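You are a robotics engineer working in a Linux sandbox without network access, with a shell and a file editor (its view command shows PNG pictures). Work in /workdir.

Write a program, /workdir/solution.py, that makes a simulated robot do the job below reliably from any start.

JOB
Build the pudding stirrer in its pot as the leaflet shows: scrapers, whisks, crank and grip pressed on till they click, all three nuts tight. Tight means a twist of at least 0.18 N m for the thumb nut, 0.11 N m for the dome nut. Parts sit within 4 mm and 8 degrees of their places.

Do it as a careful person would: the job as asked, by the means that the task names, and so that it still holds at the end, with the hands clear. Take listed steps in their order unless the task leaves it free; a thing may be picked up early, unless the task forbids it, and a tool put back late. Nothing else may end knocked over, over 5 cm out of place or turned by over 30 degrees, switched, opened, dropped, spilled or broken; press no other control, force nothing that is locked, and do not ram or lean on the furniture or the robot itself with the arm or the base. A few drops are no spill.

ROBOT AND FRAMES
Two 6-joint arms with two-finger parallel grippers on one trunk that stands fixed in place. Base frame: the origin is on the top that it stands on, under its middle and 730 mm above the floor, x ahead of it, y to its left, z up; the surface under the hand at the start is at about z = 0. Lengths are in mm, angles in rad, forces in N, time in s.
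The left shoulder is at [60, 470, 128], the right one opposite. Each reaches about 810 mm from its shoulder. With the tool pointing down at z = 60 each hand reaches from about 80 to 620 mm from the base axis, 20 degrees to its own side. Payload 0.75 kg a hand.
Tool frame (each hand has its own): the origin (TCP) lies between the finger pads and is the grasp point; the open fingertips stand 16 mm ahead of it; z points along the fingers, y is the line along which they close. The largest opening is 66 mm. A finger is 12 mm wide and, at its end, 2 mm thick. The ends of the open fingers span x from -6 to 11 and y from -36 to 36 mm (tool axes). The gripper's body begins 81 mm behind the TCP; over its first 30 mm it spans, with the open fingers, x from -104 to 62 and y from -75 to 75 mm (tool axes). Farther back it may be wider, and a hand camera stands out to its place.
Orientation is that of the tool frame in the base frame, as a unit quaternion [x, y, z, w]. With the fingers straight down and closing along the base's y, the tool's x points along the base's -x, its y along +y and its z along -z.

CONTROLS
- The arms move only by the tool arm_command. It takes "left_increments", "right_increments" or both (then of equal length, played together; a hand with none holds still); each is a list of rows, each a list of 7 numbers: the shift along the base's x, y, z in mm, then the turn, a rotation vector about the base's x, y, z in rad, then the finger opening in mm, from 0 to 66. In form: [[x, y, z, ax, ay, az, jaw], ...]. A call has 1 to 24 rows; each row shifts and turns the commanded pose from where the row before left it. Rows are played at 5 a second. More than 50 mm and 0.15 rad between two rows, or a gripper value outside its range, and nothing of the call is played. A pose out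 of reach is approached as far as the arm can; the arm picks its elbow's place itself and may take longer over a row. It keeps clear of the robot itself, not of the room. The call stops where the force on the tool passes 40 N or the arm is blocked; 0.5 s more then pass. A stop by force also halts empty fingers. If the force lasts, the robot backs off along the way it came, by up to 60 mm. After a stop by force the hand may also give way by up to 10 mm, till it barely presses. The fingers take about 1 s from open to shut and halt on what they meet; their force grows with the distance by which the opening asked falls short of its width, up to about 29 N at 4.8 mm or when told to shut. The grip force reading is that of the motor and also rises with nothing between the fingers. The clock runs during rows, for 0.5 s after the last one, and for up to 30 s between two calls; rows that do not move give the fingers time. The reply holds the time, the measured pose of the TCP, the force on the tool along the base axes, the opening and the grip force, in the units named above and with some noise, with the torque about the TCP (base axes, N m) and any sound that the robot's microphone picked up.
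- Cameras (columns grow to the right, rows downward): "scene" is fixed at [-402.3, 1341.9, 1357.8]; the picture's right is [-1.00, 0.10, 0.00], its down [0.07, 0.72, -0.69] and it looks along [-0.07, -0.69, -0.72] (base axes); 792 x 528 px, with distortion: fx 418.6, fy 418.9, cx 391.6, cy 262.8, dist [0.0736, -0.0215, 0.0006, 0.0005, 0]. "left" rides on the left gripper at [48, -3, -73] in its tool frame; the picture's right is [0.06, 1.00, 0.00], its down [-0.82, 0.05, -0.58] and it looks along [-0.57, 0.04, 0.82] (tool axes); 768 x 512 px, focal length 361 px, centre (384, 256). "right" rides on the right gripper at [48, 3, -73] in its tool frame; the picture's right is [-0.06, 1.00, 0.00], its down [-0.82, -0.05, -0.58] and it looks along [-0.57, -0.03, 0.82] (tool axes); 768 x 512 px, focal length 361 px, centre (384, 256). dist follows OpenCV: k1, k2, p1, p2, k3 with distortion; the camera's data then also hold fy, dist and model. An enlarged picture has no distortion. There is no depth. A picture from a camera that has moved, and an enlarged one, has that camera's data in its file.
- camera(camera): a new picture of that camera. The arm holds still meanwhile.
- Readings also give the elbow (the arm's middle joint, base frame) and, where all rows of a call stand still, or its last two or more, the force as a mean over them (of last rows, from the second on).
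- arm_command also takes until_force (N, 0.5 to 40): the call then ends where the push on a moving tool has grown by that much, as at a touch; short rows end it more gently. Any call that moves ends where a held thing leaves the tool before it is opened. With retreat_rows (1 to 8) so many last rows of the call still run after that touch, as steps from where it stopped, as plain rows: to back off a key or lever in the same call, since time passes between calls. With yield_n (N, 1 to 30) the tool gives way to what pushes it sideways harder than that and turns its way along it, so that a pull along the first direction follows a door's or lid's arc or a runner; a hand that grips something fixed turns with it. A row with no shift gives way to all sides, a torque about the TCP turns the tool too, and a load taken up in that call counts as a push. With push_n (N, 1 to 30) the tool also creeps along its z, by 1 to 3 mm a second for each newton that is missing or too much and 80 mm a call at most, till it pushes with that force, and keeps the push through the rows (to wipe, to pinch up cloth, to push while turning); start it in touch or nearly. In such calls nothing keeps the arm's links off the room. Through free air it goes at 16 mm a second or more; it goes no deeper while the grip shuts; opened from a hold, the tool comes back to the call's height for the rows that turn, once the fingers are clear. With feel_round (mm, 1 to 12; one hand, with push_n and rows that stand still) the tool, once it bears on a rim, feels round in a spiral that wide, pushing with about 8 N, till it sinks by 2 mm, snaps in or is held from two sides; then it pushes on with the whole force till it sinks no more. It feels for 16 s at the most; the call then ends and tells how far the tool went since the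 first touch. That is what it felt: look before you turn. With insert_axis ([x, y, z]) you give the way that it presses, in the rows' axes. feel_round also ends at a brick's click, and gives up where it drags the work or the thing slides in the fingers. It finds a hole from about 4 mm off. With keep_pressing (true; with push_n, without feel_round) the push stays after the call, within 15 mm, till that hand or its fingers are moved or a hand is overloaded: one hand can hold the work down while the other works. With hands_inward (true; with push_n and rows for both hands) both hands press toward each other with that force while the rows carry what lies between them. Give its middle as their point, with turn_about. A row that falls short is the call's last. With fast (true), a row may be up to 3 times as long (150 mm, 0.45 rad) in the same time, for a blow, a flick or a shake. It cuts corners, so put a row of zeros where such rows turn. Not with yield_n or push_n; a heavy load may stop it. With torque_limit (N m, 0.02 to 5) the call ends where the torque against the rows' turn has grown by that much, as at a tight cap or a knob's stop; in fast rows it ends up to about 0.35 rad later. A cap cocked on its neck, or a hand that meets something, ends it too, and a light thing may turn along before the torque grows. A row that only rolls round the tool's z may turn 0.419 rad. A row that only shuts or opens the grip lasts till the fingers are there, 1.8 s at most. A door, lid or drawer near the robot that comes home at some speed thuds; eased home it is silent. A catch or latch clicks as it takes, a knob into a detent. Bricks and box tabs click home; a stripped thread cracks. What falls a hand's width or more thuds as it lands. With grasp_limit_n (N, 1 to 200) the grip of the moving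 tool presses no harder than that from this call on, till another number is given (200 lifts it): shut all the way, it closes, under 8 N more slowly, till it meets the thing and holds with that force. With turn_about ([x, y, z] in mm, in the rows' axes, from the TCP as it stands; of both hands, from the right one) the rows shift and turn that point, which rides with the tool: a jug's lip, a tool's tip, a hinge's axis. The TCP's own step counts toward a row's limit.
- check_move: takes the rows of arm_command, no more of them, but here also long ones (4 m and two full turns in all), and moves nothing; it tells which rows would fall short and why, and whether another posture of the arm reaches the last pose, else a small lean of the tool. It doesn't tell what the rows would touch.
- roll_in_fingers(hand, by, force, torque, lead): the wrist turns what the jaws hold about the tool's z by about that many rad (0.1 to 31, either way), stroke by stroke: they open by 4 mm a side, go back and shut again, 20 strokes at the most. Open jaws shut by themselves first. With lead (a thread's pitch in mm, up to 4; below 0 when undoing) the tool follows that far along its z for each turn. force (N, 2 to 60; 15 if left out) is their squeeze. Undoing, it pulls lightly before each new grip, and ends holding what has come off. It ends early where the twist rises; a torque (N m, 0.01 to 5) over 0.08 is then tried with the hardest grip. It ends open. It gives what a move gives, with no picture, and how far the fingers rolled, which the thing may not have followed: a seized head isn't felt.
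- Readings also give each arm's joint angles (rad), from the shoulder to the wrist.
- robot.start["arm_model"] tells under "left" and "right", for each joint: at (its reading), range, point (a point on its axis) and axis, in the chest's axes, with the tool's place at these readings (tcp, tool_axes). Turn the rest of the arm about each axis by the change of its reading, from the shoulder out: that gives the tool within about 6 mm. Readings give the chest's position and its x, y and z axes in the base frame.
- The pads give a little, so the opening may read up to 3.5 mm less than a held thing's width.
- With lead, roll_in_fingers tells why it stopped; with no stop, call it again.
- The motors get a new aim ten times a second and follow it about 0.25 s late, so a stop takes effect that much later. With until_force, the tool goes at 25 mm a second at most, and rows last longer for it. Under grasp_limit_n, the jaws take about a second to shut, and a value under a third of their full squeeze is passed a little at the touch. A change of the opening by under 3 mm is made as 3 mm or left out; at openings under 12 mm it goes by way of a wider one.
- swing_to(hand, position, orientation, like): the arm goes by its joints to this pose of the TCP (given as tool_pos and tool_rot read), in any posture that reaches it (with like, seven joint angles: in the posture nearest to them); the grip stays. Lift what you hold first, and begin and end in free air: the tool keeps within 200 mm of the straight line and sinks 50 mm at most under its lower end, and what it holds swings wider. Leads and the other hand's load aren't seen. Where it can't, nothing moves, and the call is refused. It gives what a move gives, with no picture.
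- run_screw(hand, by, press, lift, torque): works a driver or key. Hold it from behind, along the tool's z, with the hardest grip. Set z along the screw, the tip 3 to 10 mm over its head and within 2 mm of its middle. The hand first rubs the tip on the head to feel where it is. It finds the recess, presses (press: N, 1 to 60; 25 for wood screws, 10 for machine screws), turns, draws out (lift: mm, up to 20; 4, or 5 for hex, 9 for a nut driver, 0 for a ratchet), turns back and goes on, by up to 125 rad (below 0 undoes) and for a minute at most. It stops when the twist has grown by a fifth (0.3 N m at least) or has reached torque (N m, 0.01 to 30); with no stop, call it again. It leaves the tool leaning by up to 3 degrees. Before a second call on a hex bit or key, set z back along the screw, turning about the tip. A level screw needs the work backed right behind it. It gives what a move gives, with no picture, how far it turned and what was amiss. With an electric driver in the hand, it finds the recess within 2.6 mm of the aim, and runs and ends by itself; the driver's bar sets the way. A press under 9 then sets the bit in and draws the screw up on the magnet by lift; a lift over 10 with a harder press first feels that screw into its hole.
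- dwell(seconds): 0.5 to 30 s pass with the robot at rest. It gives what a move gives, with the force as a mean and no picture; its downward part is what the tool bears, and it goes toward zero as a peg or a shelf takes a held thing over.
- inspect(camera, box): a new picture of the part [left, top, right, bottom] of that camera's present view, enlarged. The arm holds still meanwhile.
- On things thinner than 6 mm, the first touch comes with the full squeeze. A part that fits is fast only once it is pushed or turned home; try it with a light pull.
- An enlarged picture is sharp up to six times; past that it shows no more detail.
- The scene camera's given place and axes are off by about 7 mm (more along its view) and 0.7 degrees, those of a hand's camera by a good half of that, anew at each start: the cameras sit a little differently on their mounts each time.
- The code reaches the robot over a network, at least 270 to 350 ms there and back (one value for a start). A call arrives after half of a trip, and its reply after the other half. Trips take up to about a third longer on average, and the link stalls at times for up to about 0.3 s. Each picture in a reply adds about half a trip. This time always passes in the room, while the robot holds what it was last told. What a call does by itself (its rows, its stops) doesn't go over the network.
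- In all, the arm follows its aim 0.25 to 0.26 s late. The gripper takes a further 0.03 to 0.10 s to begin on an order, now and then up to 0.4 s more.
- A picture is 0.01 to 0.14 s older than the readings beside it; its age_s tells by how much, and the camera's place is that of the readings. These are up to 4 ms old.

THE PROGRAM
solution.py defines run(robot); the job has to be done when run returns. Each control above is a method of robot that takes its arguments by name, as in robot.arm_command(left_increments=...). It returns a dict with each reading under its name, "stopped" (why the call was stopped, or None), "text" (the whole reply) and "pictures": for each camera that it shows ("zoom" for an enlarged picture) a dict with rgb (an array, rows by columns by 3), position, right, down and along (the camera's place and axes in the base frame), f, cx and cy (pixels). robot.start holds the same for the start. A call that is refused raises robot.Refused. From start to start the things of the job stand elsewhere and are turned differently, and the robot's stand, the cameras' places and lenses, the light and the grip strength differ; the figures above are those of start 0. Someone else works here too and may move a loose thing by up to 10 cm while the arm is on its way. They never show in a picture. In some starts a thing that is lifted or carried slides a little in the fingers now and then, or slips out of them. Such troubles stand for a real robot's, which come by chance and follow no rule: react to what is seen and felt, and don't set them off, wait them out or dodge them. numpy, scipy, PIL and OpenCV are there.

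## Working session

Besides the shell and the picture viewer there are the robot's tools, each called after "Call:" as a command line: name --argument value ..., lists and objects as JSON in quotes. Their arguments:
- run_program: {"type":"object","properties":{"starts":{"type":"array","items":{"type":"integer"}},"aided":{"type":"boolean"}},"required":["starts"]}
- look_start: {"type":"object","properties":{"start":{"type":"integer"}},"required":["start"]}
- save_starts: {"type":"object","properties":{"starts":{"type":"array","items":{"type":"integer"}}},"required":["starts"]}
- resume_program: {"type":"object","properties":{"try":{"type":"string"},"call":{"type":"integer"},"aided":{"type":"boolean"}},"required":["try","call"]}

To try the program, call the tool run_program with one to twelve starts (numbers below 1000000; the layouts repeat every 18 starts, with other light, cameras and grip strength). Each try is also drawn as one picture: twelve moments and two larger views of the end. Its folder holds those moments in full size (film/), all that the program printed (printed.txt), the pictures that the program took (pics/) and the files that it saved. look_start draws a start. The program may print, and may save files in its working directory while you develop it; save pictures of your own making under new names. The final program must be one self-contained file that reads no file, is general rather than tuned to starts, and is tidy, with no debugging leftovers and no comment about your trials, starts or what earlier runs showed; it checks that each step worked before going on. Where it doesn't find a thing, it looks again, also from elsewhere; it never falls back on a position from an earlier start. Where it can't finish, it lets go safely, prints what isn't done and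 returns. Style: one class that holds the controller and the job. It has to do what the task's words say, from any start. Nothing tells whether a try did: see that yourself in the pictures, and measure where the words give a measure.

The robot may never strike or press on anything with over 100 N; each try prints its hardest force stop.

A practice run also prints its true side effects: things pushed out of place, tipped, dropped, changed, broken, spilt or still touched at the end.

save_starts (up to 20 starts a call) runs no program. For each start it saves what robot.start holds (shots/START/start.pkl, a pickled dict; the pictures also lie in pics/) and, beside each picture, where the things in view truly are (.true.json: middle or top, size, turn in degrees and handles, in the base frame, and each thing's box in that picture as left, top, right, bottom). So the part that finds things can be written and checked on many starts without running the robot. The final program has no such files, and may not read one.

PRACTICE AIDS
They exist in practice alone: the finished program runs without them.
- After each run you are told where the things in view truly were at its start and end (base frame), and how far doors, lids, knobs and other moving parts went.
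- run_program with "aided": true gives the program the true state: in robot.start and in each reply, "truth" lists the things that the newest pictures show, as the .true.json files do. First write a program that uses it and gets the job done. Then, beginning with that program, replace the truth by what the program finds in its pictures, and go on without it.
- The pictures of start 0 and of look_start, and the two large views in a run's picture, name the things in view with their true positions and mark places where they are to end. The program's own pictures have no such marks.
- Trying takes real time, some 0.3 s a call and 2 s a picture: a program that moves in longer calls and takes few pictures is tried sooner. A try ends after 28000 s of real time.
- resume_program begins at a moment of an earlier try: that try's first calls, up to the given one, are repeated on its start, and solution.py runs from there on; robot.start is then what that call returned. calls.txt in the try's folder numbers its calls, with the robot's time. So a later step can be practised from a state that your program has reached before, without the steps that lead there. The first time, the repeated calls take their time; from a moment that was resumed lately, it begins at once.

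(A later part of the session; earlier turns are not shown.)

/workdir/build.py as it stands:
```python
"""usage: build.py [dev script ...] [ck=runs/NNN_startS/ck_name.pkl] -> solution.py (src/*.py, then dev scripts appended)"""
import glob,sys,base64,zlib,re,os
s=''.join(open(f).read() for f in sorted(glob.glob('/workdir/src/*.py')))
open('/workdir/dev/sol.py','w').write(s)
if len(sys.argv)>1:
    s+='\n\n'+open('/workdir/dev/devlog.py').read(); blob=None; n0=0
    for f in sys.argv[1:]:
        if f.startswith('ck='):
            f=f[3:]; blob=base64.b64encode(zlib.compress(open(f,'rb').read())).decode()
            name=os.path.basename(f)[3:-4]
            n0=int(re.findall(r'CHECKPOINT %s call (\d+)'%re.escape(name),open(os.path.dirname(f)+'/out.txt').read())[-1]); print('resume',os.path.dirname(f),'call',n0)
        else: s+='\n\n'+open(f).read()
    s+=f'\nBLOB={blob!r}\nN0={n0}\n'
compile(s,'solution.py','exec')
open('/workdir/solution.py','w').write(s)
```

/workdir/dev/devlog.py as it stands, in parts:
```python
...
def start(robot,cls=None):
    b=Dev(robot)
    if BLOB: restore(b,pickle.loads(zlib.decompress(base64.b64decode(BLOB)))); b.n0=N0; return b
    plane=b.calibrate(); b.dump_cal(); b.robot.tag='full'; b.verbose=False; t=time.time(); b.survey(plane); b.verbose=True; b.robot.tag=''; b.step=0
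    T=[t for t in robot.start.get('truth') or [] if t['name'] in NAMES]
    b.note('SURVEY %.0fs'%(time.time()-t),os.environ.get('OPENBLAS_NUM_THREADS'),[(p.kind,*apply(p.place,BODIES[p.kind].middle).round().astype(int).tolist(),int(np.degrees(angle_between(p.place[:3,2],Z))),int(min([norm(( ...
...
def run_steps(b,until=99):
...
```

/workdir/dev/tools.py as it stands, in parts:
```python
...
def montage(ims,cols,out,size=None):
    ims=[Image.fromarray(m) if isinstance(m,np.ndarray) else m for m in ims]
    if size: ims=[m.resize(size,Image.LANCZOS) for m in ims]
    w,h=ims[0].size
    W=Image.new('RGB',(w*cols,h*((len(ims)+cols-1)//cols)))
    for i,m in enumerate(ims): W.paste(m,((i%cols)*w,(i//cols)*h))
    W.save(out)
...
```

```bash
cd /workdir && cat dev/between.py && cat src/90_job* && cat src/65_handling*
```

```text
"""between.py run t0 t1 [every]: montage of a final-build run's pictures between two robot times"""
import sys; sys.path.insert(0,'/workdir/dev')
from tools import *
run,t0,t1=sys.argv[1],float(sys.argv[2]),float(sys.argv[3]); ev=int(sys.argv[4]) if len(sys.argv)>4 else 1
T={int(l.split()[0]):float(l.split()[1]) for l in open(run+'/calls.txt') if l[0].isdigit()}
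fs=sorted(glob.glob(run+'/pics/*.png'),key=lambda x:int(x.split('/')[-1].split('_')[0])); ims=[]
for f in [f for f in fs if t0<=T.get(int(f.split('/')[-1].split('_')[0]),-1)<=t1][::ev]:
    n=int(f.split('/')[-1].split('_')[0])
    im=np.array(Image.open(f).convert('RGB')); im=(np.clip(im/max(np.percentile(im,99),60),0,1)**0.7*255).astype(np.uint8); im=cv2.resize(im,(256,171),interpolation=cv2.INTER_AREA)
    cv2.putText(im,'%d %ds'%(n,T[n]),(3,14),0,.5,(0,255,255),1); ims.append(im)
print(len(ims)); montage(ims[:54],6,'pics/m1.png')

    # ------------------------------------------------------------ the pot

    def pot_track(self, pot, goal):
        """The room that the pot takes on its way to a goal; there, its handles also bar what is under them."""
        way = goal - pot.place[:3, 3]
        return [(POT_ROOM if k < 5 else POT_SHADOW, pose(k / 5 * way) @ pot.place) for k in range(6)]

    def in_the_way(self, pot, goal):
        """The loose parts that the pot would touch on its way to a goal, or leave no room to take."""
        track = self.pot_track(pot, goal)
        return [part for part in self.parts if part is not pot and part.kind not in ("paddle", "bridge") and (
            clearance(BULKS[part.kind], part.place, track, 10) < 10
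            or clearance(BULKS[part.kind], part.place, track[-1:], 32) < 32)]

    def plan_pot(self, pot):
        """The spot to draw the pot to, so that both hands can work over it."""
        found = []
        for x, y in product(range(175, 311, 15), range(-70, 71, 10)):
            cost = -x / 80
            for hand, arm in self.arms.items():
                yaw = heading((x, y) - arm.base[:2, 3])
                cost += self.effort(hand, tool_pose((x, y, 195), yaw))
                cost += min(self.effort(hand, tool_pose((x, y - TANG * arm.side, 135), yaw)), 4) * (hand == "right") / 2
            found.append((cost, np.array([x, y, pot.place[2, 3]])))
        best = (np.inf, None)
        for cost, goal in sorted(found, key=lambda item: item[0]):
            if cost < best[0] and all(clearance(POT_ROOM, place, self.grounds[1:] + self.fixtures, 8) >= 8
                                      for _, place in self.pot_track(pot, goal)):
                best = min(best, (cost + 1.2 * len(self.in_the_way(pot, goal)), goal), key=lambda item: item[0])
        if best[1] is None:
            raise Trouble("there is no spot for the pot within reach of both hands")
        return best[1]

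    def drag(self, hand, goal):
        """Draw what the hand holds over the table. The soft arm trails, so it is led on in parts and then eased."""
        self.move(hand, goal, step=6)
        led = np.zeros(2)
        for _ in range(4):
            behind = (goal - self.tool(hand))[:2, 3]
            if norm(behind) > 6:
                self.move(hand, shift(*0.5 * behind) @ self.tool(hand), step=4)
                led += 0.5 * behind
        self.move(hand, shift(*-0.8 * (led + (goal - self.tool(hand))[:2, 3])) @ self.tool(hand), step=6)

    def draw_pot(self, pot, goal):
        """Pinch the pot's wall and slide it over the table to a goal."""
        for near in (14, 16, 22, 30):
            self.locate(pot)
            way = (goal - pot.place[:3, 3]) * (1, 1, 0)
            if norm(way) < near:
                return
            for part in self.in_the_way(pot, goal):
                self.put_aside(part, self.pot_track(pot, goal))
            options, ahead = [], heading(way) if norm(way) > 40 else np.pi
            for hand, (extra, along), end, lean in product(HANDS, ((0, ahead), (3, ahead + np.pi)), ENDS, PITCHES):
                wall = pot.place[:3, 3] + 83 * level(along) + 67 * Z
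                tool = tool_pose(wall, along + end * np.pi / 2, lean) @ pose(-PAD)
                options.append((extra + self.effort(hand, tool, tool @ shift(z=-45), pose(way) @ tool), hand, tool))
            best = self.easiest(options, 30, self.obstacles(pot))
            if best is None:
                raise Trouble("no hand can draw the pot")
            _, hand, tool = best
            self.park(OTHER[hand])
            self.arms[hand].jaw = 30
            self.arrive(hand, pot, tool @ shift(z=-45))
            self.close_in(hand, tool)
            start = self.tool(hand)
            self.drag(hand, pose(way) @ tool)
            self.put(pot, shift(*(self.tool(hand) - start)[:2, 3]) @ pot.place)
            self.let_go(hand, 26)
        raise Trouble("the pot does not follow the hand")

    # ------------------------------------------------------------ the job

    def the(self, kind):
        return next(part for part in self.parts if part.kind == kind)

    def insist(self, step, *arguments):
        """Do a step; after trouble, draw back and do it again. Every other time, its part is taken up anew."""
        for attempt in range(ATTEMPTS):
            self.mishaps = min(attempt, 3)
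            try:
                return step(*arguments)
            except (Trouble, self.robot.Refused) as trouble:
                self.note(trouble)
                self.draw_back(keep=() if attempt % 2 else arguments[:1])
            if self.reply["clock"] > PATIENCE:
                break
        raise Trouble("it went wrong too often")

    def install(self, part, job):
        """Put a part on its seat, unless it is there already, and make it fast."""
        if not part.base:
            self.put_on(part, job)
        if job.fasten:
            job.fasten(part)
        part.done = True

    def fit(self, kind, base, seats, method, fasten=None, guide=None, loose=2.0):
        """Fit a part of some kind, the uppermost or handiest, to a free one of the seats on a base.

        The guide shows where that is; loose is how far over its seat the part may rest till it is made fast.
        """
        middle = BODIES[kind].middle
        taken = [apply(part.seat, middle) for part in self.parts if part.kind == kind and part.done]
        seats = [seat for seat in seats if all(norm(apply(seat, middle) - spot) > 25 for spot in taken)]
        spare = [part for part in self.parts if part.kind == kind and not part.done]
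        job = SimpleNamespace(base=base, seats=seats, method=method, fasten=fasten, guide=guide or base, loose=loose)
        self.insist(self.install, min(spare, key=lambda part: self.choose_grasp(part)[0] - part.place[2, 3]), job)

    def steps(self):
        """The steps of the job in the leaflet's order, each with its name."""
        pot, paddle, bridge, crank, grip = map(self.the, ("pot", "paddle", "bridge", "crank", "grip"))
        tangs = turned("scraper", [shift(TANG * end, 0, 5) for end in ENDS])
        pins = turned("whisk", [shift(0, PIN * end, 5) for end in ENDS])
        studs = turned("thumb nut", [shift(STUD * end, 0, RIM + 12) for end in ENDS])
        halves = [turn(angle * Z) @ shift(0, 1, 74.5) for angle in (0, np.pi)]
        yield "pot", lambda: self.insist(self.draw_pot, pot, self.plan_pot(pot))
        yield "paddle", lambda: self.fit("paddle", pot, [shift(z=4.5)], self.stand_in_pot, loose=3.0)
        for _ in ENDS:
            yield "scraper", lambda: self.fit("scraper", paddle, tangs, self.clip_on, self.press_home, loose=14.0)
        for _ in ENDS:
            yield "whisk", lambda: self.fit("whisk", paddle, pins, self.clip_on, self.press_home, loose=11.0)
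        yield "bridge", lambda: self.fit("bridge", pot, turned("bridge", [shift(z=RIM)]), self.slide_on)
        yield "bush", lambda: (self.insist(self.locate, paddle),
                               self.fit("bush", bridge, turned("bush", [shift(z=1)]), self.centre_shaft, guide=pot))
        for _ in ENDS:
            yield "thumb nut", lambda: self.fit("thumb nut", pot, studs, self.thread_on, self.tighten_thumb_nut,
                                                loose=10.0)
        yield "lid", lambda: (self.insist(self.locate, pot), self.insist(self.locate, paddle),
                              self.fit("lid", pot, halves, self.lay_on_rim))
        yield "lid", lambda: self.fit("lid", pot, halves, self.lay_on_rim)
        yield "crank", lambda: self.fit("crank", paddle, [shift(z=97.2)], lambda *at: self.slide_on(*at, 4.5),
                                        self.press_home, pot, 5.0)
        yield "dome nut", lambda: self.fit("dome nut", crank, turned("dome nut", [shift(z=HUB)]), self.thread_on,
                                           self.tighten_dome_nut, loose=12.0)
        yield "grip", lambda: self.fit("grip", crank, turned("grip", [shift(CRANK_PIN, 0, 7.8)]), self.clip_on,
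                                       self.press_home, loose=16.0)
        yield "crank's turn", lambda: self.insist(self.square_crank, pot, crank, grip)

    def build(self):
        """Do the whole job. Where a step cannot be finished, let go and tell what is left."""
        left = [("everything", None)]
        try:
            self.survey(self.calibrate())
            left = list(self.steps())
            while left:
                left[0][1]()
                self.note(f"{left.pop(0)[0]}: done")
        except Exception as trouble:
            self.note(trouble)
        self.draw_back()
        self.note("not done: " + ", ".join(name for name, _ in left) if left else "the stirrer is built")


def run(robot):
    StirrerBuilder(robot).build()

    # ------------------------------------------------------------ choosing grasps

    def effort(self, hand, *tools):
        """The worst strain over some tool poses; infinite if one is out of reach."""
        postures = [joints_for(self.arms[hand], tool) for tool in tools]
        return np.inf if any(joints is None for joints in postures) else max(map(strain, postures))

    def easiest(self, options, opening, others):
        """Of options (cost, hand, tool pose, ...), the cheapest once cramped room is counted in; or None."""
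        best = None
        for cost, hand, tool, *rest in sorted(options, key=lambda option: option[0]):
            if cost >= (best[0] if best else np.inf):
                break
            room = self.room(hand, tool, others, opening, enough=10)
            cost += 0.15 * (10 - room) + 0.6 * max(2.5 - room, 0)
            if room > -2.5 and cost < (best[0] if best else np.inf):
                best = cost, hand, tool, *rest
        return best

    def easiest_of(self, tools, opening, others):
        """The hand and the tool pose that suit best for coming in along the fingers."""
        best = self.easiest([(self.effort(hand, tool, tool @ shift(z=-45)), hand, tool)
                             for hand, tool in product(HANDS, tools)], opening, others)
        if best is None:
            raise Trouble(f"no hand gets to {np.round(tools[0][:3, 3])}")
        return best[1:]

    def best_seat(self, hand, part, hold, job):
        """The cost of fitting a part with this hold, and the seat on its base that costs least."""
        sizes = KINDS[part.kind]
        seats = job.seats if angle_between(hold[:3, 2], -Z) < 0.65 else []
        tools = [(job.base.place @ seat @ inverse(hold), seat) for seat in seats]
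        best = self.easiest([(self.effort(hand, tool, shift(z=sizes.clear) @ tool), hand, tool, seat)
                             for tool, seat in tools], sizes.width + 8, self.obstacles(part))
        return (best[0], best[3]) if best else (np.inf, None)

    def grasps(self, part):
        """The hands and tool poses that can take a part from about above, each after its cost.

        Near an arm's foot, the fingers may also come down beside the part's middle and draw it in as they shut.
        On a stubby part that lies on its side, they lean away from its top, to leave room for the other hand.
        """
        kind, sizes = part.kind, KINDS[part.kind]
        away = 0.3 if BODIES[kind].high[2] < 25 else 0.0
        ways = [("top", None, 0.0), ("side", None, 0.0), ("bottom", None, 0.0)]
        ways += [("side", sizes.top, 3.5)] if sizes.side and sizes.top > sizes.side + 15 else []
        near_foot = min(self.distance(hand, part.place[:3, 3]) for hand in HANDS) < 215
        for (way, height, extra), pitch, aside in product(ways, PITCHES, (0, 10, -10) if near_foot else (0,)):
            for grasp in holds(kind, way, pitch, height):
                tool, over_top = part.place @ grasp @ shift(y=aside), max(away - grasp[2, 2], 0) * (way == "side")
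                lean = angle_between(tool[:3, 2], -Z)
                for hand in HANDS if lean < 0.75 else ():
                    cost = self.effort(hand, tool, shift(z=25) @ tool, tool @ shift(z=-45))
                    if cost < np.inf:
                        yield cost + extra + lean + 4 * abs(pitch) + 8 * over_top + 0.3 * abs(aside), hand, tool

    def eased(self, hand, tool, span, opening, ground, others):
        """The cost of a grasp's cramped room, and the grasp drawn back till the fingertips are off the ground."""
        def sunk(each):
            return 3.5 - min(self.room(hand, each, ground, width, enough=3.5) for width in (span, opening))

        back = min(sunk(tool), 5)
        tool = tool @ shift(z=-back)
        room = min(self.room(hand, tool @ shift(z=-far), others, opening, enough=8) for far in (0, 20, 45))
        cost = 0.3 * (8 - room) + 3 * max(-room, 0) + max(back - 2.5, 0) + 2 * sunk(tool)
        return cost if room > -4 else np.inf, tool

    def choose_grasp(self, part, job=None, without=None):
        """The cost, hand, tool pose and opening to take a part with; best is a hold that also serves to fit it."""
        found = [(cost + self.random.uniform(0, self.mishaps), hand, tool) for cost, hand, tool in self.grasps(part)]
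        rise = afloat(part.kind, part.place, self.supports)
        ground = [(body, shift(z=np.clip(rise, -1, 4) * (abs(rise) < 5)) @ place) for body, place in self.supports]
        others, best = self.obstacles(part, without), (np.inf, None, None, None)
        for (cost, hand, tool), slack in product(sorted(found, key=lambda item: item[0])[:200], (20, 10)):
            cost += 0.03 * (20 - slack)
            if cost >= best[0]:
                continue
            span = span_between(part.kind, inverse(tool) @ part.place)
            opening = min(span + slack, OPEN)
            extra, tool = self.eased(hand, tool, span, opening, ground, others)
            cost += extra + 3 * sum(norm((tool - failed)[:3, 3]) < 8 and norm(rotation_between(tool, failed)) < 0.15
                                    for failed in self.failed_grasps)
            if cost < best[0]:
                before = joints_for(self.arms[hand], tool @ shift(z=-45))
                free = before is not None and self.way_out(hand, before, others, opening).safe
                cost += 0 if free and self.reaches(hand, tool) else np.inf
            if job and cost < best[0]:
                cost += min(self.best_seat(hand, part, inverse(tool) @ part.place, job)[0], 6)
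            if cost < best[0] and not self.permits(hand, tool):
                cost += 12
            if cost < best[0]:
                best = cost, hand, tool, opening
        return best

    def hemming_in(self, part):
        """A small loose part that makes this one hard to take, and is easier to take itself; or None."""
        near = [other for other in self.parts if other is not part and not other.base and BULKS[other.kind].radius < 50
                and clearance(BULKS[other.kind], other.place, [(BULKS[part.kind], part.place)]) < 25]
        costs = [max(self.choose_grasp(part, without=other)[0], self.choose_grasp(other)[0]) for other in near]
        if near and min(costs) < self.choose_grasp(part)[0] - 4 + self.mishaps:
            return near[np.argmin(costs)]
        return None

    # ------------------------------------------------------------ taking, passing and putting down

    def holder(self, part):
        return next((hand for hand in HANDS if self.arms[hand].held is part), None)

    def close_in(self, hand, tool):
        """Come in along the open fingers, and shut them."""
        self.move(hand, tool @ shift(z=-12), step=15)
        self.settle(hand, tool, PAD, across=1.1, height=1.1)
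        if norm((tool - self.tool(hand))[:3, 3]) > 8:
            raise Trouble(f"the {hand} hand stops short")
        self.set_jaw(hand, 0.0)

    def take_hold(self, hand, part):
        """Check that the shut fingers have a part between them, and keep how it sits."""
        arm = self.arms[hand]
        hold = squeezed(part.kind, inverse(self.tool(hand)) @ part.place)
        least, most = max(span_between(part.kind, hold, 13) - 6, 4), span_between(part.kind, hold) + 4
        if not least < arm.width + PAD_GIVE < most:
            raise Trouble(f"the fingers have not got hold of the {part.kind}")
        arm.held, arm.hold = part, hold

    def let_go(self, hand, extra=10.0, back=45.0):
        """Open the fingers a little and draw them off."""
        arm, tool = self.arms[hand], self.tool(hand)
        if arm.held:
            arm.held.place, arm.held = tool @ arm.hold, None
        self.set_jaw(hand, arm.width + extra)
        backs = [far for far in (back, back / 2, back / 4) if self.reaches(hand, tool @ shift(z=-far))]
        self.move(hand, tool @ shift(z=-max(backs, default=0)), step=10)

    def pick(self, part, job=None):
        """Take up a part; tells with which hand."""
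        self.locate(part)
        other = job and self.hemming_in(part)
        if other:
            self.put_aside(other)
            self.locate(part)
        _, hand, tool, opening = self.choose_grasp(part, job)
        if hand is None:
            raise Trouble(f"no hand can take the {part.kind} where it lies")
        self.park(OTHER[hand])
        self.arms[hand].jaw = opening
        self.arrive(hand, part, tool @ shift(z=-45))
        self.failed_grasps.append(tool)
        self.close_in(hand, tool)
        self.take_hold(hand, part)
        self.failed_grasps.pop()
        self.play(hand, self.way_out(hand, self.arms[hand].joints, self.supports + self.obstacles()).path, rest=2)
        self.measure_held(hand)
        return hand

    def plan_hand_over(self, giver, job):
        """The giver's pose, and the other hand's hold and opening, for taking a part from its top; or None."""
        taker, arm = OTHER[giver], self.arms[giver]
        part, others, grasps, found = arm.held, self.obstacles(), [], []
        opening = KINDS[part.kind].width + 18
        giving = [(fingers(round(arm.width)), inverse(arm.hold)), (HOUSING, inverse(arm.hold))]
        for pitch in PITCHES:
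            options = holds(part.kind, "top", pitch)
            cost = 4 * abs(pitch) + min(self.best_seat(taker, part, inverse(options[0]), job)[0], 6)
            for grasp in options:
                room = min(self.room(taker, grasp, giving, opening - less, enough=9) for less in (0, 18))
                grasps += [(cost + 0.4 * (9 - room), grasp)] if room > 0 else []
        grasps = sorted(grasps, key=lambda item: item[0])[:16]
        for (x, z), yaw, lean, roll in product(((360, 190), (350, 240), (290, 300)), (0, 0.5, -0.5, 1, -1),
                                               (0.3, 0.6, 0.9, 1.2, 1.5), range(12)):
            tool = tool_pose((x, 0, z), yaw - arm.side * np.pi / 2, lean) @ turn(roll * np.pi / 6 * Z)
            top = (tool @ arm.hold)[:3, 2]
            cost = self.effort(giver, tool, tool @ shift(z=-60)) if top[2] > -0.1 and top[1] * arm.side < 0 else np.inf
            for extra, grasp in grasps if cost < 3 else ():
                goal = tool @ arm.hold @ grasp
                found.append((cost + extra - 0.3 * top[2] + z / 300 + self.effort(taker, goal, goal @ shift(z=-60)),
                              tool, grasp))
        for cost, tool, grasp in sorted(found, key=lambda item: item[0])[:400]:
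            giving = joints_for(arm, tool)
            taking = [joints_for(self.arms[taker], tool @ arm.hold @ grasp @ shift(z=-back)) for back in (0, 55)]
            if (cost < np.inf and self.is_free(giver, giving, others, 30) and self.is_free(taker, taking[0], others, 25)
                    and self.is_free(taker, taking[1], others + self.arm_bulk(giver, giving), 14)):
                return tool, grasp, opening
        return None

    def hand_over(self, giver, job):
        """Pass a part to the other hand, which takes it from its top, if that can be done; tells which hand has it."""
        taker, arm = OTHER[giver], self.arms[giver]
        part = arm.held
        self.park(taker)
        plan = self.plan_hand_over(giver, job)
        if plan is None:
            return giver
        tool, grasp, self.arms[taker].jaw = plan
        self.travel(giver, tool, rest=3)
        self.measure_held(giver)
        self.travel(taker, part.place @ grasp @ shift(z=-55), rest=2, alone=False)
        self.measure_held(giver, taker)
        self.close_in(taker, part.place @ grasp)
        self.take_hold(taker, part)
        self.let_go(giver, 24, 60)
        self.measure_held(taker, giver)
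        self.park(giver)
        return taker

    def gap(self, hand, seat):
        """How far the held part is over a seat, by the hand's readings."""
        return (self.tool(hand) @ self.arms[hand].hold - seat)[2, 3]

    def lower(self, hand, seat, beyond=2.0):
        """Lower the held part toward a seat until it bears; tells how near to the seat it has come.

        A stop by force may back the hand off, so in the end it returns to the lowest pose that it has reached.
        """
        gap, lowest = self.gap(hand, seat), self.tool(hand)
        for _ in range(5):
            self.move(hand, shift(z=-beyond) @ seat @ inverse(self.arms[hand].hold), step=4, until_force=8)
            sunk = gap - self.gap(hand, seat)
            if sunk > 0:
                gap, lowest = gap - sunk, self.tool(hand)
            if sunk < 1.5 or (gap < 3 - beyond and not self.reply["stopped"]):
                break
        if sunk < -0.7:
            self.move(hand, shift(z=-0.5) @ lowest, step=2, rest=1)
        return gap

    def set_down(self, hand, taker, keep_off=()):
        """Put the held part on a free level spot, where some hand can easily take it again."""
        arm = self.arms[hand]
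        body, others, found = BULKS[arm.held.kind], [*self.obstacles(), *self.stands, *keep_off], []
        resting = tool_pose((0, 0, 0), 0) @ arm.hold
        axis = resting[:3, 2]
        resting = swing(axis, axis * ((0, 0, 1) if abs(axis[2]) > 0.7 else (1, 1, 0))) @ resting
        resting = shift(*-apply(resting, body.middle)[:2], -apply(resting, body.corners)[:, 2].min()) @ resting
        for x, y in product(range(130, 471, 20), range(-400, 401, 25)):
            heights = floor(self.supports, circle(body.radius + 10, 0, (x, y)))
            reach = self.effort(taker, *[tool_pose((x, y, z), -self.arms[taker].side * 1.2) for z in (20, 110)])
            for k in range(8) if np.ptp(heights) < 1 else ():
                spot = shift(x, y, heights[0]) @ turn(k * np.pi / 4 * Z) @ resting
                tool = spot @ inverse(arm.hold)
                found.append((min(reach, 9) + self.effort(hand, tool, shift(z=45) @ tool)
                              + norm((tool - self.tool(hand))[:2, 3]) / 400, spot, tool))
        for free, (cost, spot, tool) in product((40, 28, 18), sorted(found, key=lambda item: item[0])):
            if (cost < np.inf and clearance(body, spot, others, free) >= free
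                    and self.room(hand, tool, self.obstacles() + self.stands, arm.width + free) >= free / 2):
                self.travel(hand, shift(z=45) @ tool)
                self.move(hand, shift(z=10) @ tool, step=12)
                self.lower(hand, spot, 6.0)
                return self.let_go(hand, 16)
        raise Trouble(f"there is no free spot for the {arm.held.kind}")

    def put_aside(self, part, keep_off=()):
        hand = self.holder(part) or self.pick(part)
        self.set_down(hand, hand, keep_off)

    def fetch(self, part, job):
        """Get a part into a hand that can fit it, by way of the other hand or the table; tells the hand and seat."""
        for _ in range(4):
            hand = self.holder(part) or self.pick(part, job)
            if angle_between(self.arms[hand].hold[:3, 2], -Z) > 0.75:
                hand = self.hand_over(hand, job)
            seat = self.best_seat(hand, part, self.arms[hand].hold, job)[1]
            if seat is not None:
                return hand, seat
            spots = [(job.base.place @ seat)[:3, 3] for seat in job.seats]
            self.set_down(hand, min(HANDS, key=lambda each: min(self.distance(each, spot) for spot in spots)))
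        raise Trouble(f"the {part.kind} cannot be got into a hold that serves")

    def draw_back(self, keep=()):
        """Bring both hands up and away; they put down what they hold, unless it is among the things to keep."""
        for hand in sorted(HANDS, key=lambda each: bool(self.arms[each].held)):
            arm = self.arms[hand]
            for _ in range(3):
                try:
                    if arm.jaw < 1 and not arm.held:
                        self.let_go(hand)
                    if arm.held and arm.held not in keep:
                        self.set_down(hand, hand)
                    self.park(hand)
                    break
                except (Trouble, self.robot.Refused) as trouble:
                    self.note(trouble)
```

```bash
cd /workdir && ls runs/060_start5013 && awk '$2>1030 && $2<1290' runs/060_start5013/calls.txt | cut -c1-150 | head -150; ls runs/060_start5013/pics | sort -n | wc -l
```

```text
calls.txt
film
film.png
pics
printed.txt
solution.py
569 1031.8 s arm_command
570 1032.1 s inspect
571 1032.8 s check_move
572 1033.1 s check_move
573 1033.4 s check_move
574 1033.7 s check_move
575 1034.0 s check_move
576 1034.4 s check_move
577 1034.7 s check_move
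578 1035.0 s check_move
579 1036.9 s arm_command
580 1037.2 s inspect
581 1042.2 s arm_command
582 1042.5 s inspect
583 1046.0 s arm_command
584 1046.2 s inspect
585 1049.4 s arm_command
586 1051.9 s arm_command
587 1052.2 s inspect
588 1057.2 s arm_command
589 1057.5 s inspect
590 1063.5 s arm_command
591 1066.1 s arm_command
592 1066.4 s inspect
593 1067.6 s check_move
594 1068.0 s check_move
595 1074.2 s arm_command
596 1074.5 s inspect
597 1076.0 s arm_command
598 1078.0 s arm_command
599 1079.4 s arm_command
600 1081.5 s arm_command
601 1081.7 s inspect
602 1086.5 s arm_command
603 1086.8 s camera
604 1087.2 s inspect
605 1088.4 s arm_command
606 1090.4 s arm_command
607 1092.5 s arm_command
608 1092.7 s inspect
609 1094.5 s arm_command
610 1096.0 s arm_command
611 1114.0 s arm_command
612 1115.0 s swing_to
613 1116.2 s arm_command
614 1118.0 s arm_command
615 1120.0 s arm_command
616 1120.3 s inspect
617 1125.8 s arm_command
618 1126.1 s inspect
619 1130.5 s arm_command
620 1130.8 s inspect
621 1133.9 s arm_command
622 1138.4 s arm_command
623 1138.7 s inspect
624 1143.6 s arm_command
625 1143.9 s inspect
626 1147.5 s arm_command
627 1147.8 s inspect
628 1151.6 s arm_command
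629 1155.7 s arm_command
630 1155.9 s inspect
631 1159.8 s arm_command
632 1160.0 s inspect
633 1165.9 s arm_command
634 1168.0 s arm_command
635 1168.2 s inspect
636 1172.8 s arm_command
637 1177.2 s arm_command
638 1177.5 s inspect
639 1182.2 s arm_command
640 1182.5 s inspect
641 1185.3 s arm_command
642 1185.6 s inspect
643 1189.2 s arm_command
644 1193.2 s arm_command
645 1193.5 s inspect
646 1197.3 s arm_command
647 1197.6 s inspect
648 1203.5 s arm_command
649 1205.6 s arm_command
650 1205.8 s inspect
651 1206.5 s check_move
652 1211.9 s arm_command
653 1212.2 s inspect
654 1213.9 s arm_command
655 1215.9 s arm_command
656 1217.9 s arm_command
657 1219.3 s arm_command
658 1221.5 s arm_command
659 1221.8 s inspect
660 1224.7 s arm_command
661 1225.0 s inspect
662 1228.0 s arm_command
663 1232.5 s arm_command
664 1232.8 s inspect
665 1237.7 s arm_command
666 1238.0 s inspect
667 1240.8 s arm_command
668 1241.1 s inspect
669 1246.9 s arm_command
670 1251.6 s arm_command
671 1251.9 s camera
672 1254.3 s arm_command
673 1254.5 s camera
674 1256.2 s arm_command
675 1259.4 s arm_command
676 1260.6 s arm_command
677 1262.4 s arm_command
678 1265.9 s arm_command
679 1270.3 s arm_command
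680 1270.6 s inspect
681 1275.3 s arm_command
682 1275.6 s inspect
683 1278.4 s arm_command
684 1278.7 s inspect
685 1284.6 s arm_command
1600
```

```bash
cd /workdir && python3 dev/between.py runs/060_start5013 1180 1480 1
```

```text
44
```

```bash
cd /workdir && ls runs/060_start5013/pics | grep png | sort -n | awk -F_ '$1>560 && $1<790' | tr '\n' ' '; cat runs/060_start5013/pics/$(ls runs/060_start5013/pics | grep json | sort -n | sed -n 250p) | head -40
```

```text
561_right.png 567_zoom.png 569_zoom.png 571_zoom.png 573_zoom.png 576_zoom.png 579_zoom.png 582_zoom.png 584_zoom.png 586_zoom.png 588_zoom.png 590_zoom.png 592_zoom.png 596_zoom.png 602_zoom.png 604_zoom.png 605_zoom.png 609_zoom.png 618_zoom.png 620_zoom.png 622_zoom.png 632_zoom.png 634_zoom.png 636_zoom.png 640_zoom.png 642_zoom.png 645_zoom.png 649_zoom.png 654_zoom.png 656_left.png 657_zoom.png 661_zoom.png 670_zoom.png 672_zoom.png 674_zoom.png 677_zoom.png 679_zoom.png 681_zoom.png 684_zoom.png 686_zoom.png 689_zoom.png 693_zoom.png 695_zoom.png 697_zoom.png 700_zoom.png 702_zoom.png 705_zoom.png 708_zoom.png 714_zoom.png 716_zoom.png 719_zoom.png 722_zoom.png 724_zoom.png 727_left.png 729_left.png 736_zoom.png 738_zoom.png 740_zoom.png 743_left.png 745_left.png 747_left.png 752_right.png 754_right.png 756_right.png 758_right.png 761_zoom.png 763_zoom.png 765_zoom.png 768_zoom.png 770_zoom.png 773_zoom.png 777_zoom.png 780_zoom.png 782_zoom.png 784_left.png 786_left.png 788_left.png {"position": [269.1, 464.1, 383.4], "right": [0.9707, 0.2365, -0.0427], "down": [0.2306, -0.8659, 0.4439], "along": [0.0679, -0.4407, -0.895], "f": 361.4, "cx": 384.0, "cy": 256.0, "age_s": 0.045}
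```

View /workdir/pics/m1.png

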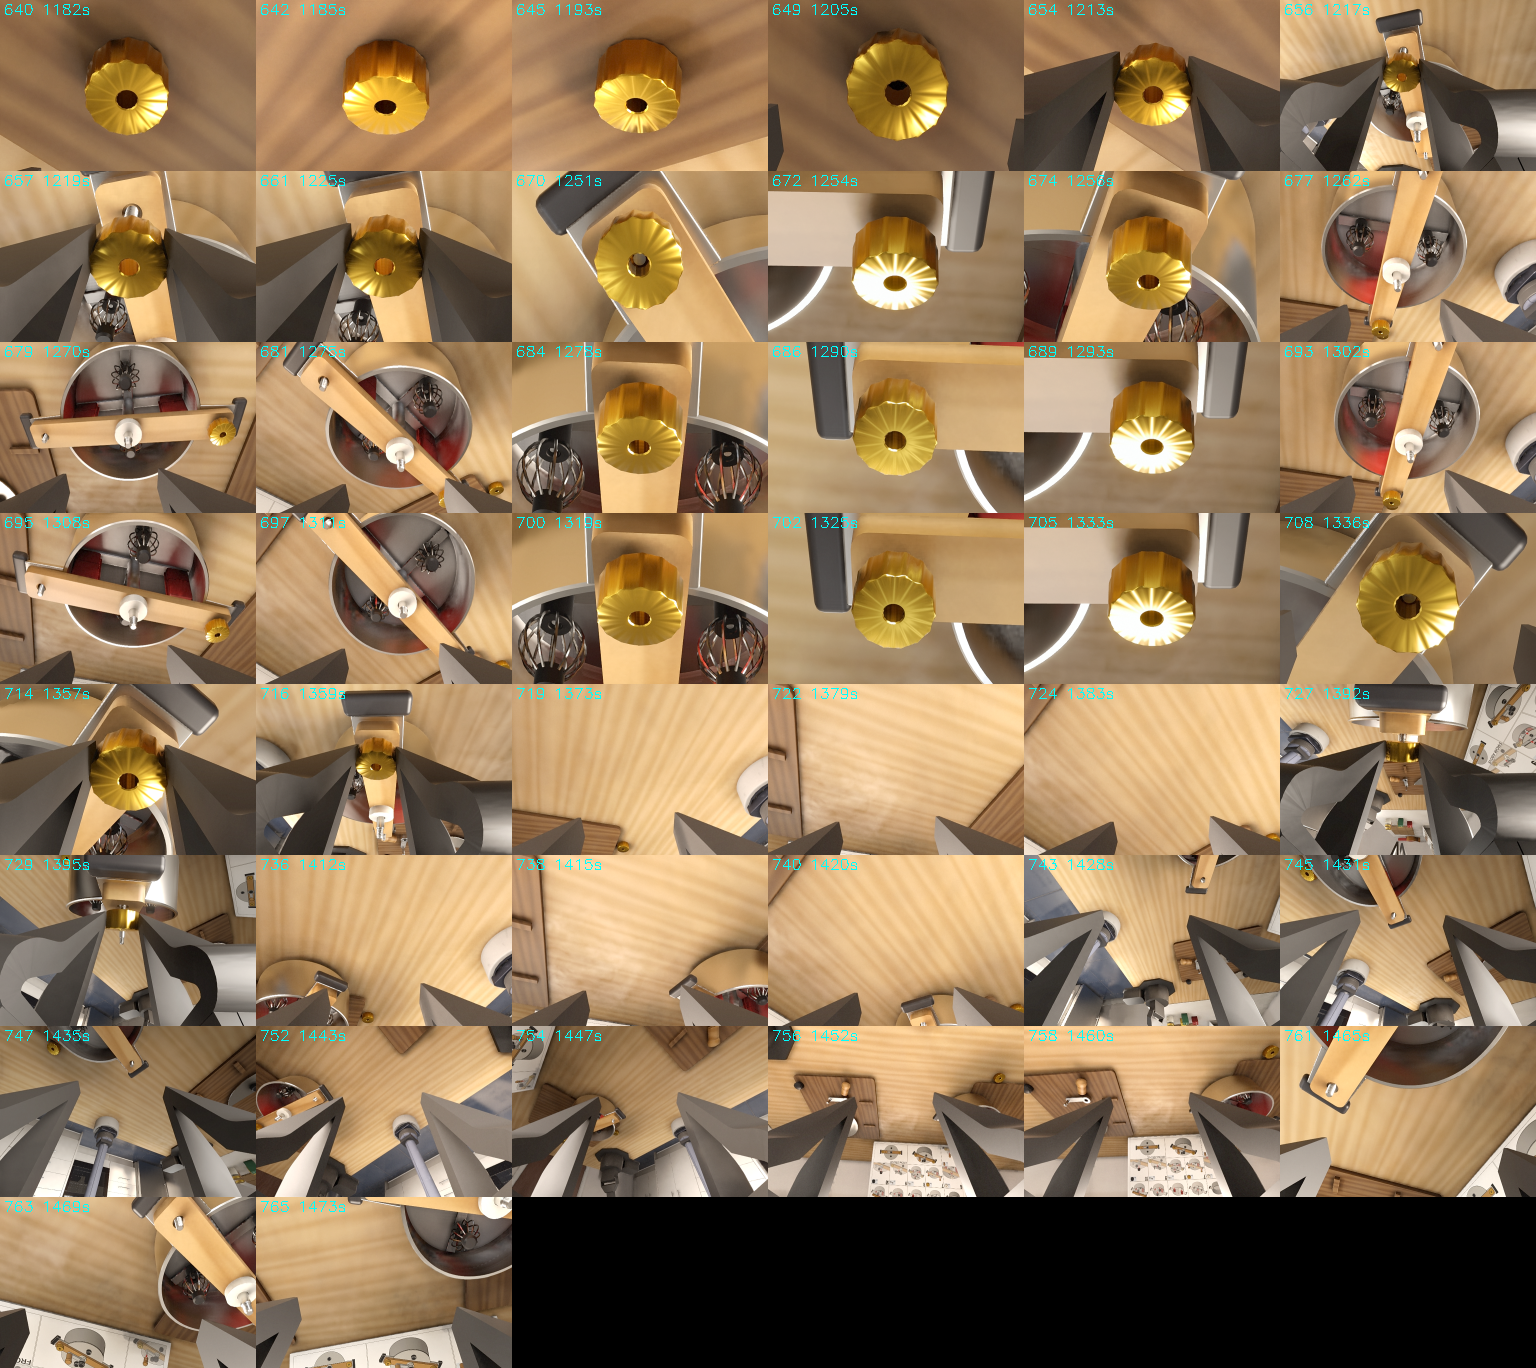

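```bash
cd /workdir && grep -n "right_way_round" -r src && sed -n '/def right_way_round/,/^def /p' src/35_finding* && cat src/60_measuring*
```

```text
src/35_finding.py:254:def right_way_round(place, views):
src/60_measuring.py:55:            place = right_way_round(place, views)
def right_way_round(place, views):
    """A thumb nut's pose, turned over if the pictures tell so: its top is fluted, and its underside plain."""
    body, faces = BODIES["thumb nut"], []
    for view in views:
        upward = unit(view.pose[:3, 3] - place[:3, 3]) @ place[:3, 2]
        rings = [circle(radius, body.high[2] * (upward > 0), count=96) for radius in (7.5, 8.5, 9.5, 10.5)]
        tones = sample(prepared(view), project(view, apply(place, rings)))[..., :2].mean((0, 2))
        faces += [(norm(np.abs(np.fft.rfft(tones))[9:34]) / 48, upward)] if abs(upward) > 0.45 else []
    ripple, upward = max(faces, default=(1.0, 1.0))
    return place if (ripple > 0.025) == (upward > 0) else place @ about(body.middle, turn(np.pi * Y))


def fit_closely(kind, place, views, supports, others):

    # ------------------------------------------------------------ measuring parts

    def members(self, part):
        """A part and all that rides on it; the paddle turns freely, so it is no member of the pot."""
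        return [part] + [member for other in self.parts if other.base is part and other.kind != "paddle"
                         for member in self.members(other)]

    def outline(self, part):
        """The shape of a part with its members."""
        members = self.members(part)
        return BODIES[part.kind] if len(members) == 1 else shape(
            *[moved(BODIES[member.kind], inverse(part.place) @ member.place) for member in members], spacing=2)

    def neighbours(self, part):
        """The other parts that may hide some of a part."""
        body, members = BODIES[part.kind], self.members(part)
        return [(BODIES[other.kind], other.place) for other in self.parts if other not in members and
                norm((other.place - part.place)[:2, 3]) < 40 + 1.3 * (BODIES[other.kind].radius + body.radius)]

    def put(self, part, place):
        """Keep a new pose for a part, and move along what is fitted to it. A seat on a peg only changes in height."""
        part.place = place
        if part.base:
            seat = inverse(part.base.place) @ place
            part.seat = shift(z=(seat - part.seat)[2, 3]) @ part.seat if part.kind in PEGGED else seat
        for other in self.parts:
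            if other.base is part:
                self.put(other, place @ other.seat)

    def measure(self, part, margin=12.0):
        """Look at a part from several sides; tells how well it matches near its supposed place, or 0 if not at all."""
        self.put(part, part.place)
        body, others, place, pot = self.outline(part), self.neighbours(part), part.place, self.the("pot")
        in_pot = norm((place - pot.place)[:2, 3]) < 70 and place[2, 3] < 60
        loose = not part.base and part is not pot
        for _ in range(3):
            slopes, screens = ((55, 68, 80), ()) if in_pot else ((42, 58, 78), others)
            aim, views = place, self.look_at(body, place, margin, slopes, screens)
            resting = apply(aim, body.corners)[:, 2].min() < 25 or abs(afloat(part.kind, aim, self.supports)) < 3
            if not loose:
                place, score = fit_standing(part.kind, body, aim, views, others)
            elif views and resting:
                place, score = fit_shape(body, aim, views, others, 5.0)
                place, score = fit_closely(part.kind, place if score > LIKELY else aim, views, self.supports, others)
            else:
                place, score = fit_aloft(part.kind, aim, views, others)
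            if score < LIKELY:
                return 0.0
            if norm(apply(place, body.middle) - apply(aim, body.middle)) < 9:
                break
        if loose and part.kind == "paddle":
            place = facing(place, pot.place[:3, 0])
        if loose and part.kind == "thumb nut":
            place = right_way_round(place, views)
        self.put(part, place)
        return score

    def locate(self, part):
        """Measure where a part is, after a search if need be; tells how far off it was thought to be."""
        middle, before = BODIES[part.kind].middle, part.place
        found = self.measure(part)
        if part.base and not found:
            self.locate(self.the("pot"))
            if not self.measure(part, 60.0):
                part.base = part.base if part.done else None
                raise Trouble(f"the {part.kind} is not to be seen on its seat")
        elif not found:
            self.search(part)
        return norm((apply(part.place, middle) - apply(before, middle))[:2])

    def arrive(self, hand, part, tool):
        """Travel to a pose near a part, and make sure that the part has not been moved meanwhile."""
        arm, body = self.arms[hand], self.outline(part)
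        self.travel(hand, tool, rest=2)
        if arm.held:
            arm.held.place = self.tool(hand) @ arm.hold
        view = self.close_up(hand, body, part.place)
        if not view or fit_shape(body, part.place, [view], self.neighbours(part), 1.5, UNMOVED)[1] < LIKELY:
            if self.locate(part) > 1.5:
                raise Trouble(f"the {part.kind} has been moved")
            self.travel(hand, tool, rest=2)

    def measure_held(self, hand, *helpers, known=False):
        """Measure how a part sits in the fingers; tells how far off that was thought to be.

        A hold that is known from a better view is only given up for one that fits clearly better.
        """
        def fit(guess, reach, play, doubt=0.0):
            place, match = fit_shape(body, guess, views, others, reach, play, tool)
            return place, match - doubt

        arm, tool = self.arms[hand], self.tool(hand)
        part, body = arm.held, BODIES[arm.held.kind]
        part.place = tool @ arm.hold
        views = [view for view in (self.close_up(each, body, part.place, 14.0) for each in (hand, *helpers)) if view]
        tool, others = views[0].tool, self.neighbours(part)
        fits = [fit(fit(tool @ arm.hold, 2.5, UNPITCHED)[0], 0.8, HELD), fit(tool @ arm.hold, 2.5, HELD, 0.02)]
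        for slide, pitch in product((0, 5, 10), (0, 0.2, -0.2)) if max(fits[0][1], fits[1][1]) < 0.48 else ():
            slipped = tool @ shift(z=slide) @ about(PAD, turn(pitch * Y)) @ arm.hold
            fits += [fit(slipped, 4.0, HELD, 0.05), fit(slipped, 4.0, SLIPPED, 0.12)]
        if known:
            fits.append((tool @ arm.hold, fit(tool @ arm.hold, 0.6, STILL)[1] + 0.07))
        part.place, score = max(fits, key=lambda each: each[1])
        if score < 0.3:
            raise Trouble(f"the {part.kind} does not sit in the fingers as it should")
        before, arm.hold = arm.hold, inverse(tool) @ part.place
        return norm((arm.hold - before)[:3, 3])
```

```bash
cd /workdir && cat dev/replay.py dev/part.py && grep -n "thumb nut" src/25_parts* src/20_shapes* && sed -n '/def thumb/,/^def /p' src/25_parts*
```

```text
"""calibrate offline from a dev run's log; views of any run of the same start from its picture files"""
import sys; sys.path.insert(0,'/workdir/dev')
from off import *
class Replay:
    class Refused(Exception): pass
    def __init__(s,run):
        s.L,_=load(run); s.k=1; s.start=dict(s.L[0][2]); s.start['pictures']={h:json.load(open(f'{run}/pics/000_{h}.json')) for h in ('left','right')}
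    def __getattr__(s,name):
        def call(**kw):
            n,_,r,_=s.L[s.k]; assert n==name,(s.k,n,name); s.k+=1
            return dict(r,pictures={c:dict(p,rgb=rgb(p)) for c,p in r['pictures'].items()})
        return call
def calibrated(m,run):
    b=m.StirrerBuilder(Replay(run)); b.note=lambda *t:print(*t); plane=b.calibrate(); b.survey(plane); return b
def view_of(m,b,f,hand):
    j=json.load(open(f[:-3]+'json')); arm=b.arms[hand]; told=b.camera_pose(j); q=m.told_joints(arm,told,np.array([0,0,1.5,0,1,0.])); tool=m.true_tool(arm,q)
    return SimpleNamespace(hand=hand,rgb=np.array(Image.open(f).convert('RGB')),f=j['f'],tool=tool,centre=np.array([j['cx'],j['cy']])-.5,pose=tool@arm.mount,fingers=[(m.fingers(66),tool)],index=0)
def run(robot):
    run_steps(start(robot),9)
src/25_parts.py:7:PEGGED = ("scraper", "whisk", "thumb nut", "dome nut", "grip")
src/25_parts.py:50:    "thumb nut": shape(lathe((13.3, 0), (13.3, 13.9)), mark(circle(3.3, 13.9), Z), mark(circle(3.3, 0), -Z)),
src/25_parts.py:85:             ("thumb nut", 27, 7.5, 7, 6, 35, 11, 0),
src/25_parts.py:105:             ("thumb nut", 2, [0, 90], BRASS),
```

```bash
cd /workdir && python3 - <<'E'
import sys; sys.path.insert(0,'dev')
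from tools import *
ims=[]
for n in (642,670,672,674,684,686,689,700,708):
    im=np.array(Image.open(f'runs/060_start5013/pics/{n}_zoom.png').convert('RGB')); print(n,im.shape); im=cv2.resize(im,(512,341),interpolation=cv2.INTER_AREA); cv2.putText(im,str(n),(3,20),0,.7,(0,255,255),2); ims.append(im)
montage(ims,3,'pics/m2.png')
E
cat dev/off.py | head -60; sed -n '/def close_up/,/def /p' src/50_controller* src/55_travel* | head -60
```

```text
642 (512, 768, 3)
670 (512, 768, 3)
672 (512, 768, 3)
674 (512, 768, 3)
684 (512, 768, 3)
686 (512, 768, 3)
689 (512, 768, 3)
700 (512, 768, 3)
708 (512, 768, 3)
"""offline helper: builds a controller at a moment of a run without a robot"""
import sys,pickle,os,types
sys.path.insert(0,'/workdir/dev')
from tools import *
def module():
    m=types.ModuleType('sol'); sys.modules['sol']=m
    src=''.join(open(f).read() for f in sorted(glob.glob('/workdir/src/*.py')))+'\n\n'+open('/workdir/dev/devlog.py').read()
    open('/tmp/sol_off.py','w').write(src)
    exec(compile(src,'/tmp/sol_off.py','exec'),vars(m)); return m
class Fake:
    class Refused(Exception): pass
    def __init__(s,start): s.start=start
    def check_move(s,**k): return {'text':''}
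def at(run,ck,call=None,m=None):
    m=m or module(); L,_=load(run)
    b=m.StirrerBuilder(Fake(dict(L[0][2],pictures={h:dict(position=[0,0,0],right=[1,0,0],down=[0,1,0],along=[0,0,1]) for h in ('left','right')})))
    m.restore(b,pickle.load(open(f'{run}/ck_{ck}.pkl','rb')))
    if call:
        r=[l[2] for l in L[:call+1] if 'left_joint angles' in l[2]][-1]; b.take_readings(r)
    b.note=lambda *t:print(*t)
    return b,m,L
def layout(m,s):
    """uncalibrated controller with the true parts of a saved start"""
    st=pickle.load(open(f'/workdir/shots/{s}/start.pkl','rb')); b=m.StirrerBuilder(Fake(st))
    T=json.load(open(f'/workdir/shots/{s}/pics/000_scene.true.json'))['things']
    b.parts=[m.Part(m.NAMES[t['name']],m.true_guesses(t)[0]) for t in T if t['name'] in m.NAMES]
    b.y0=b.the('paddle').place[1,3]-275
    n=np.array([.866,0,-.5]); a=m.unit(np.cross(n,m.Z)); b.plane=m.pose((637,b.y0,133),np.c_[a,np.cross(n,a),n]); m.true_fixtures(b)
    return b
def pviews(m,run):
    V={}
    for v in views(run):
        v.fingers=[(m.fingers(w),T) for w,T in v.grips]; V[v.index]=v
    return V
import re
def fits(run,kind,n=3):
    """(call, view indices, score, position, tilt, yaw) of logged fits"""
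    out={}
    for l in open(run+'/out.txt'):
        g=re.match(r'\[(\d+) \d+s\]\s+fit %s \[([\d, ]+)\] (\S+) at \[([^\]]+)\].* tilt (\S+) yaw (\S+)'%kind,l)
        if g and len(g[2].split(','))==n:
            k=tuple(map(int,g[2].split(','))); e=(int(g[1]),k,float(g[3]),np.array(g[4].split(),float),float(g[5]),float(g[6]))
            if k not in out or e[2]>out[k][2]: out[k]=e
    return list(out.values())
    def close_up(self, hand, body, place, margin=8.0):
        """An enlarged picture of a placed body from where the hand is; None if it is out of view."""
        camera = SimpleNamespace(pose=self.tool(hand) @ self.arms[hand].mount, f=FOCAL, centre=PICTURE / 2)
        corners = apply(place, body.corners)
        pixels = project(camera, corners)
        margin *= FOCAL / norm(corners - camera.pose[:3, 3]).min()
        low, high = np.maximum(pixels.min(0) - margin, 0), np.minimum(pixels.max(0) + margin, PICTURE)
        if (high - low).min() < 10:
            return None
        size = PICTURE * np.clip(np.ceil(((high - low) / PICTURE).max() * 128), 22, 128) / 128
        corner = np.clip(np.round((low + high - size) / 2), 0, PICTURE - size)
        return self.photograph(hand, None if size[0] > 700 else (*corner, *(corner + size)))

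    def viewpoints(self, hand, target, distance, slopes, screens):
```

View /workdir/pics/m2.png

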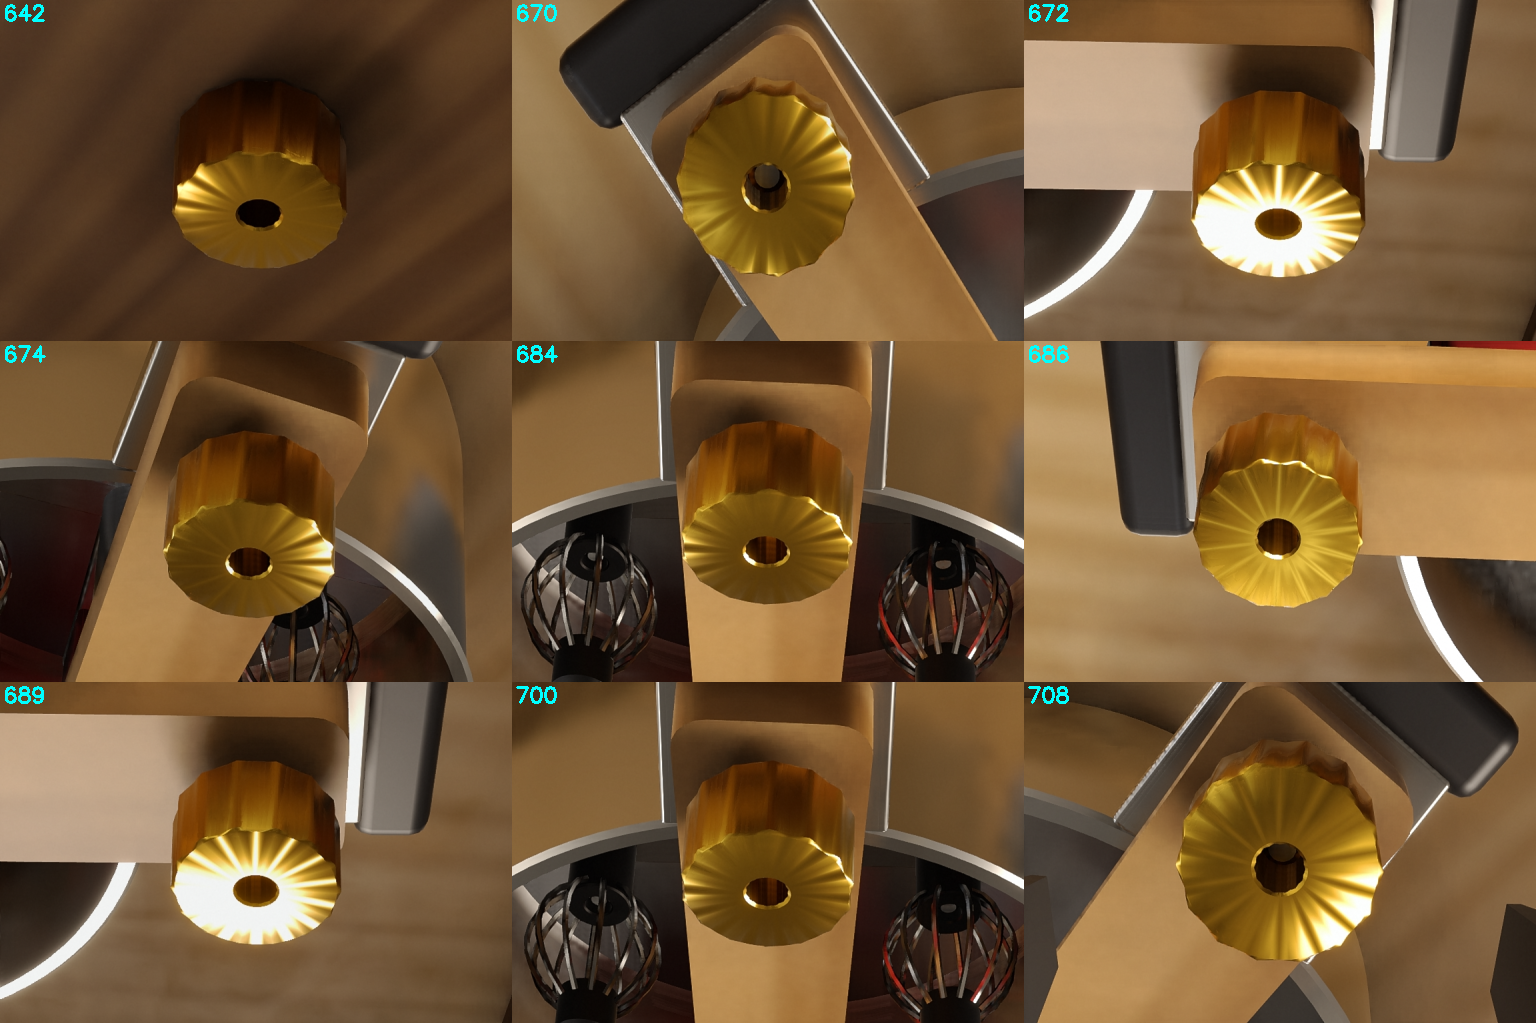

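```bash
cd /workdir && cat > dev/part.py <<'E'
def run(robot):
    run_steps(start(robot),8)
E
sed -n '/def run_steps/,/^def /p' dev/devlog.py; python3 build.py dev/part.py
```

```text
def run_steps(b,until=99):
    try:
        for k,(name,step) in enumerate(b.steps()):
            if k<b.step or k>until: continue
            checkpoint(b,f's{k}'); t=time.time(); b.note('=== STEP',k,name); step(); b.step=k+1; b.note('done %.0fs real, cpu %.0f'%(time.time()-t,time.process_time()))
    except Exception: b.note(traceback.format_exc())
    b.draw_back()
    truth_report(b)
```

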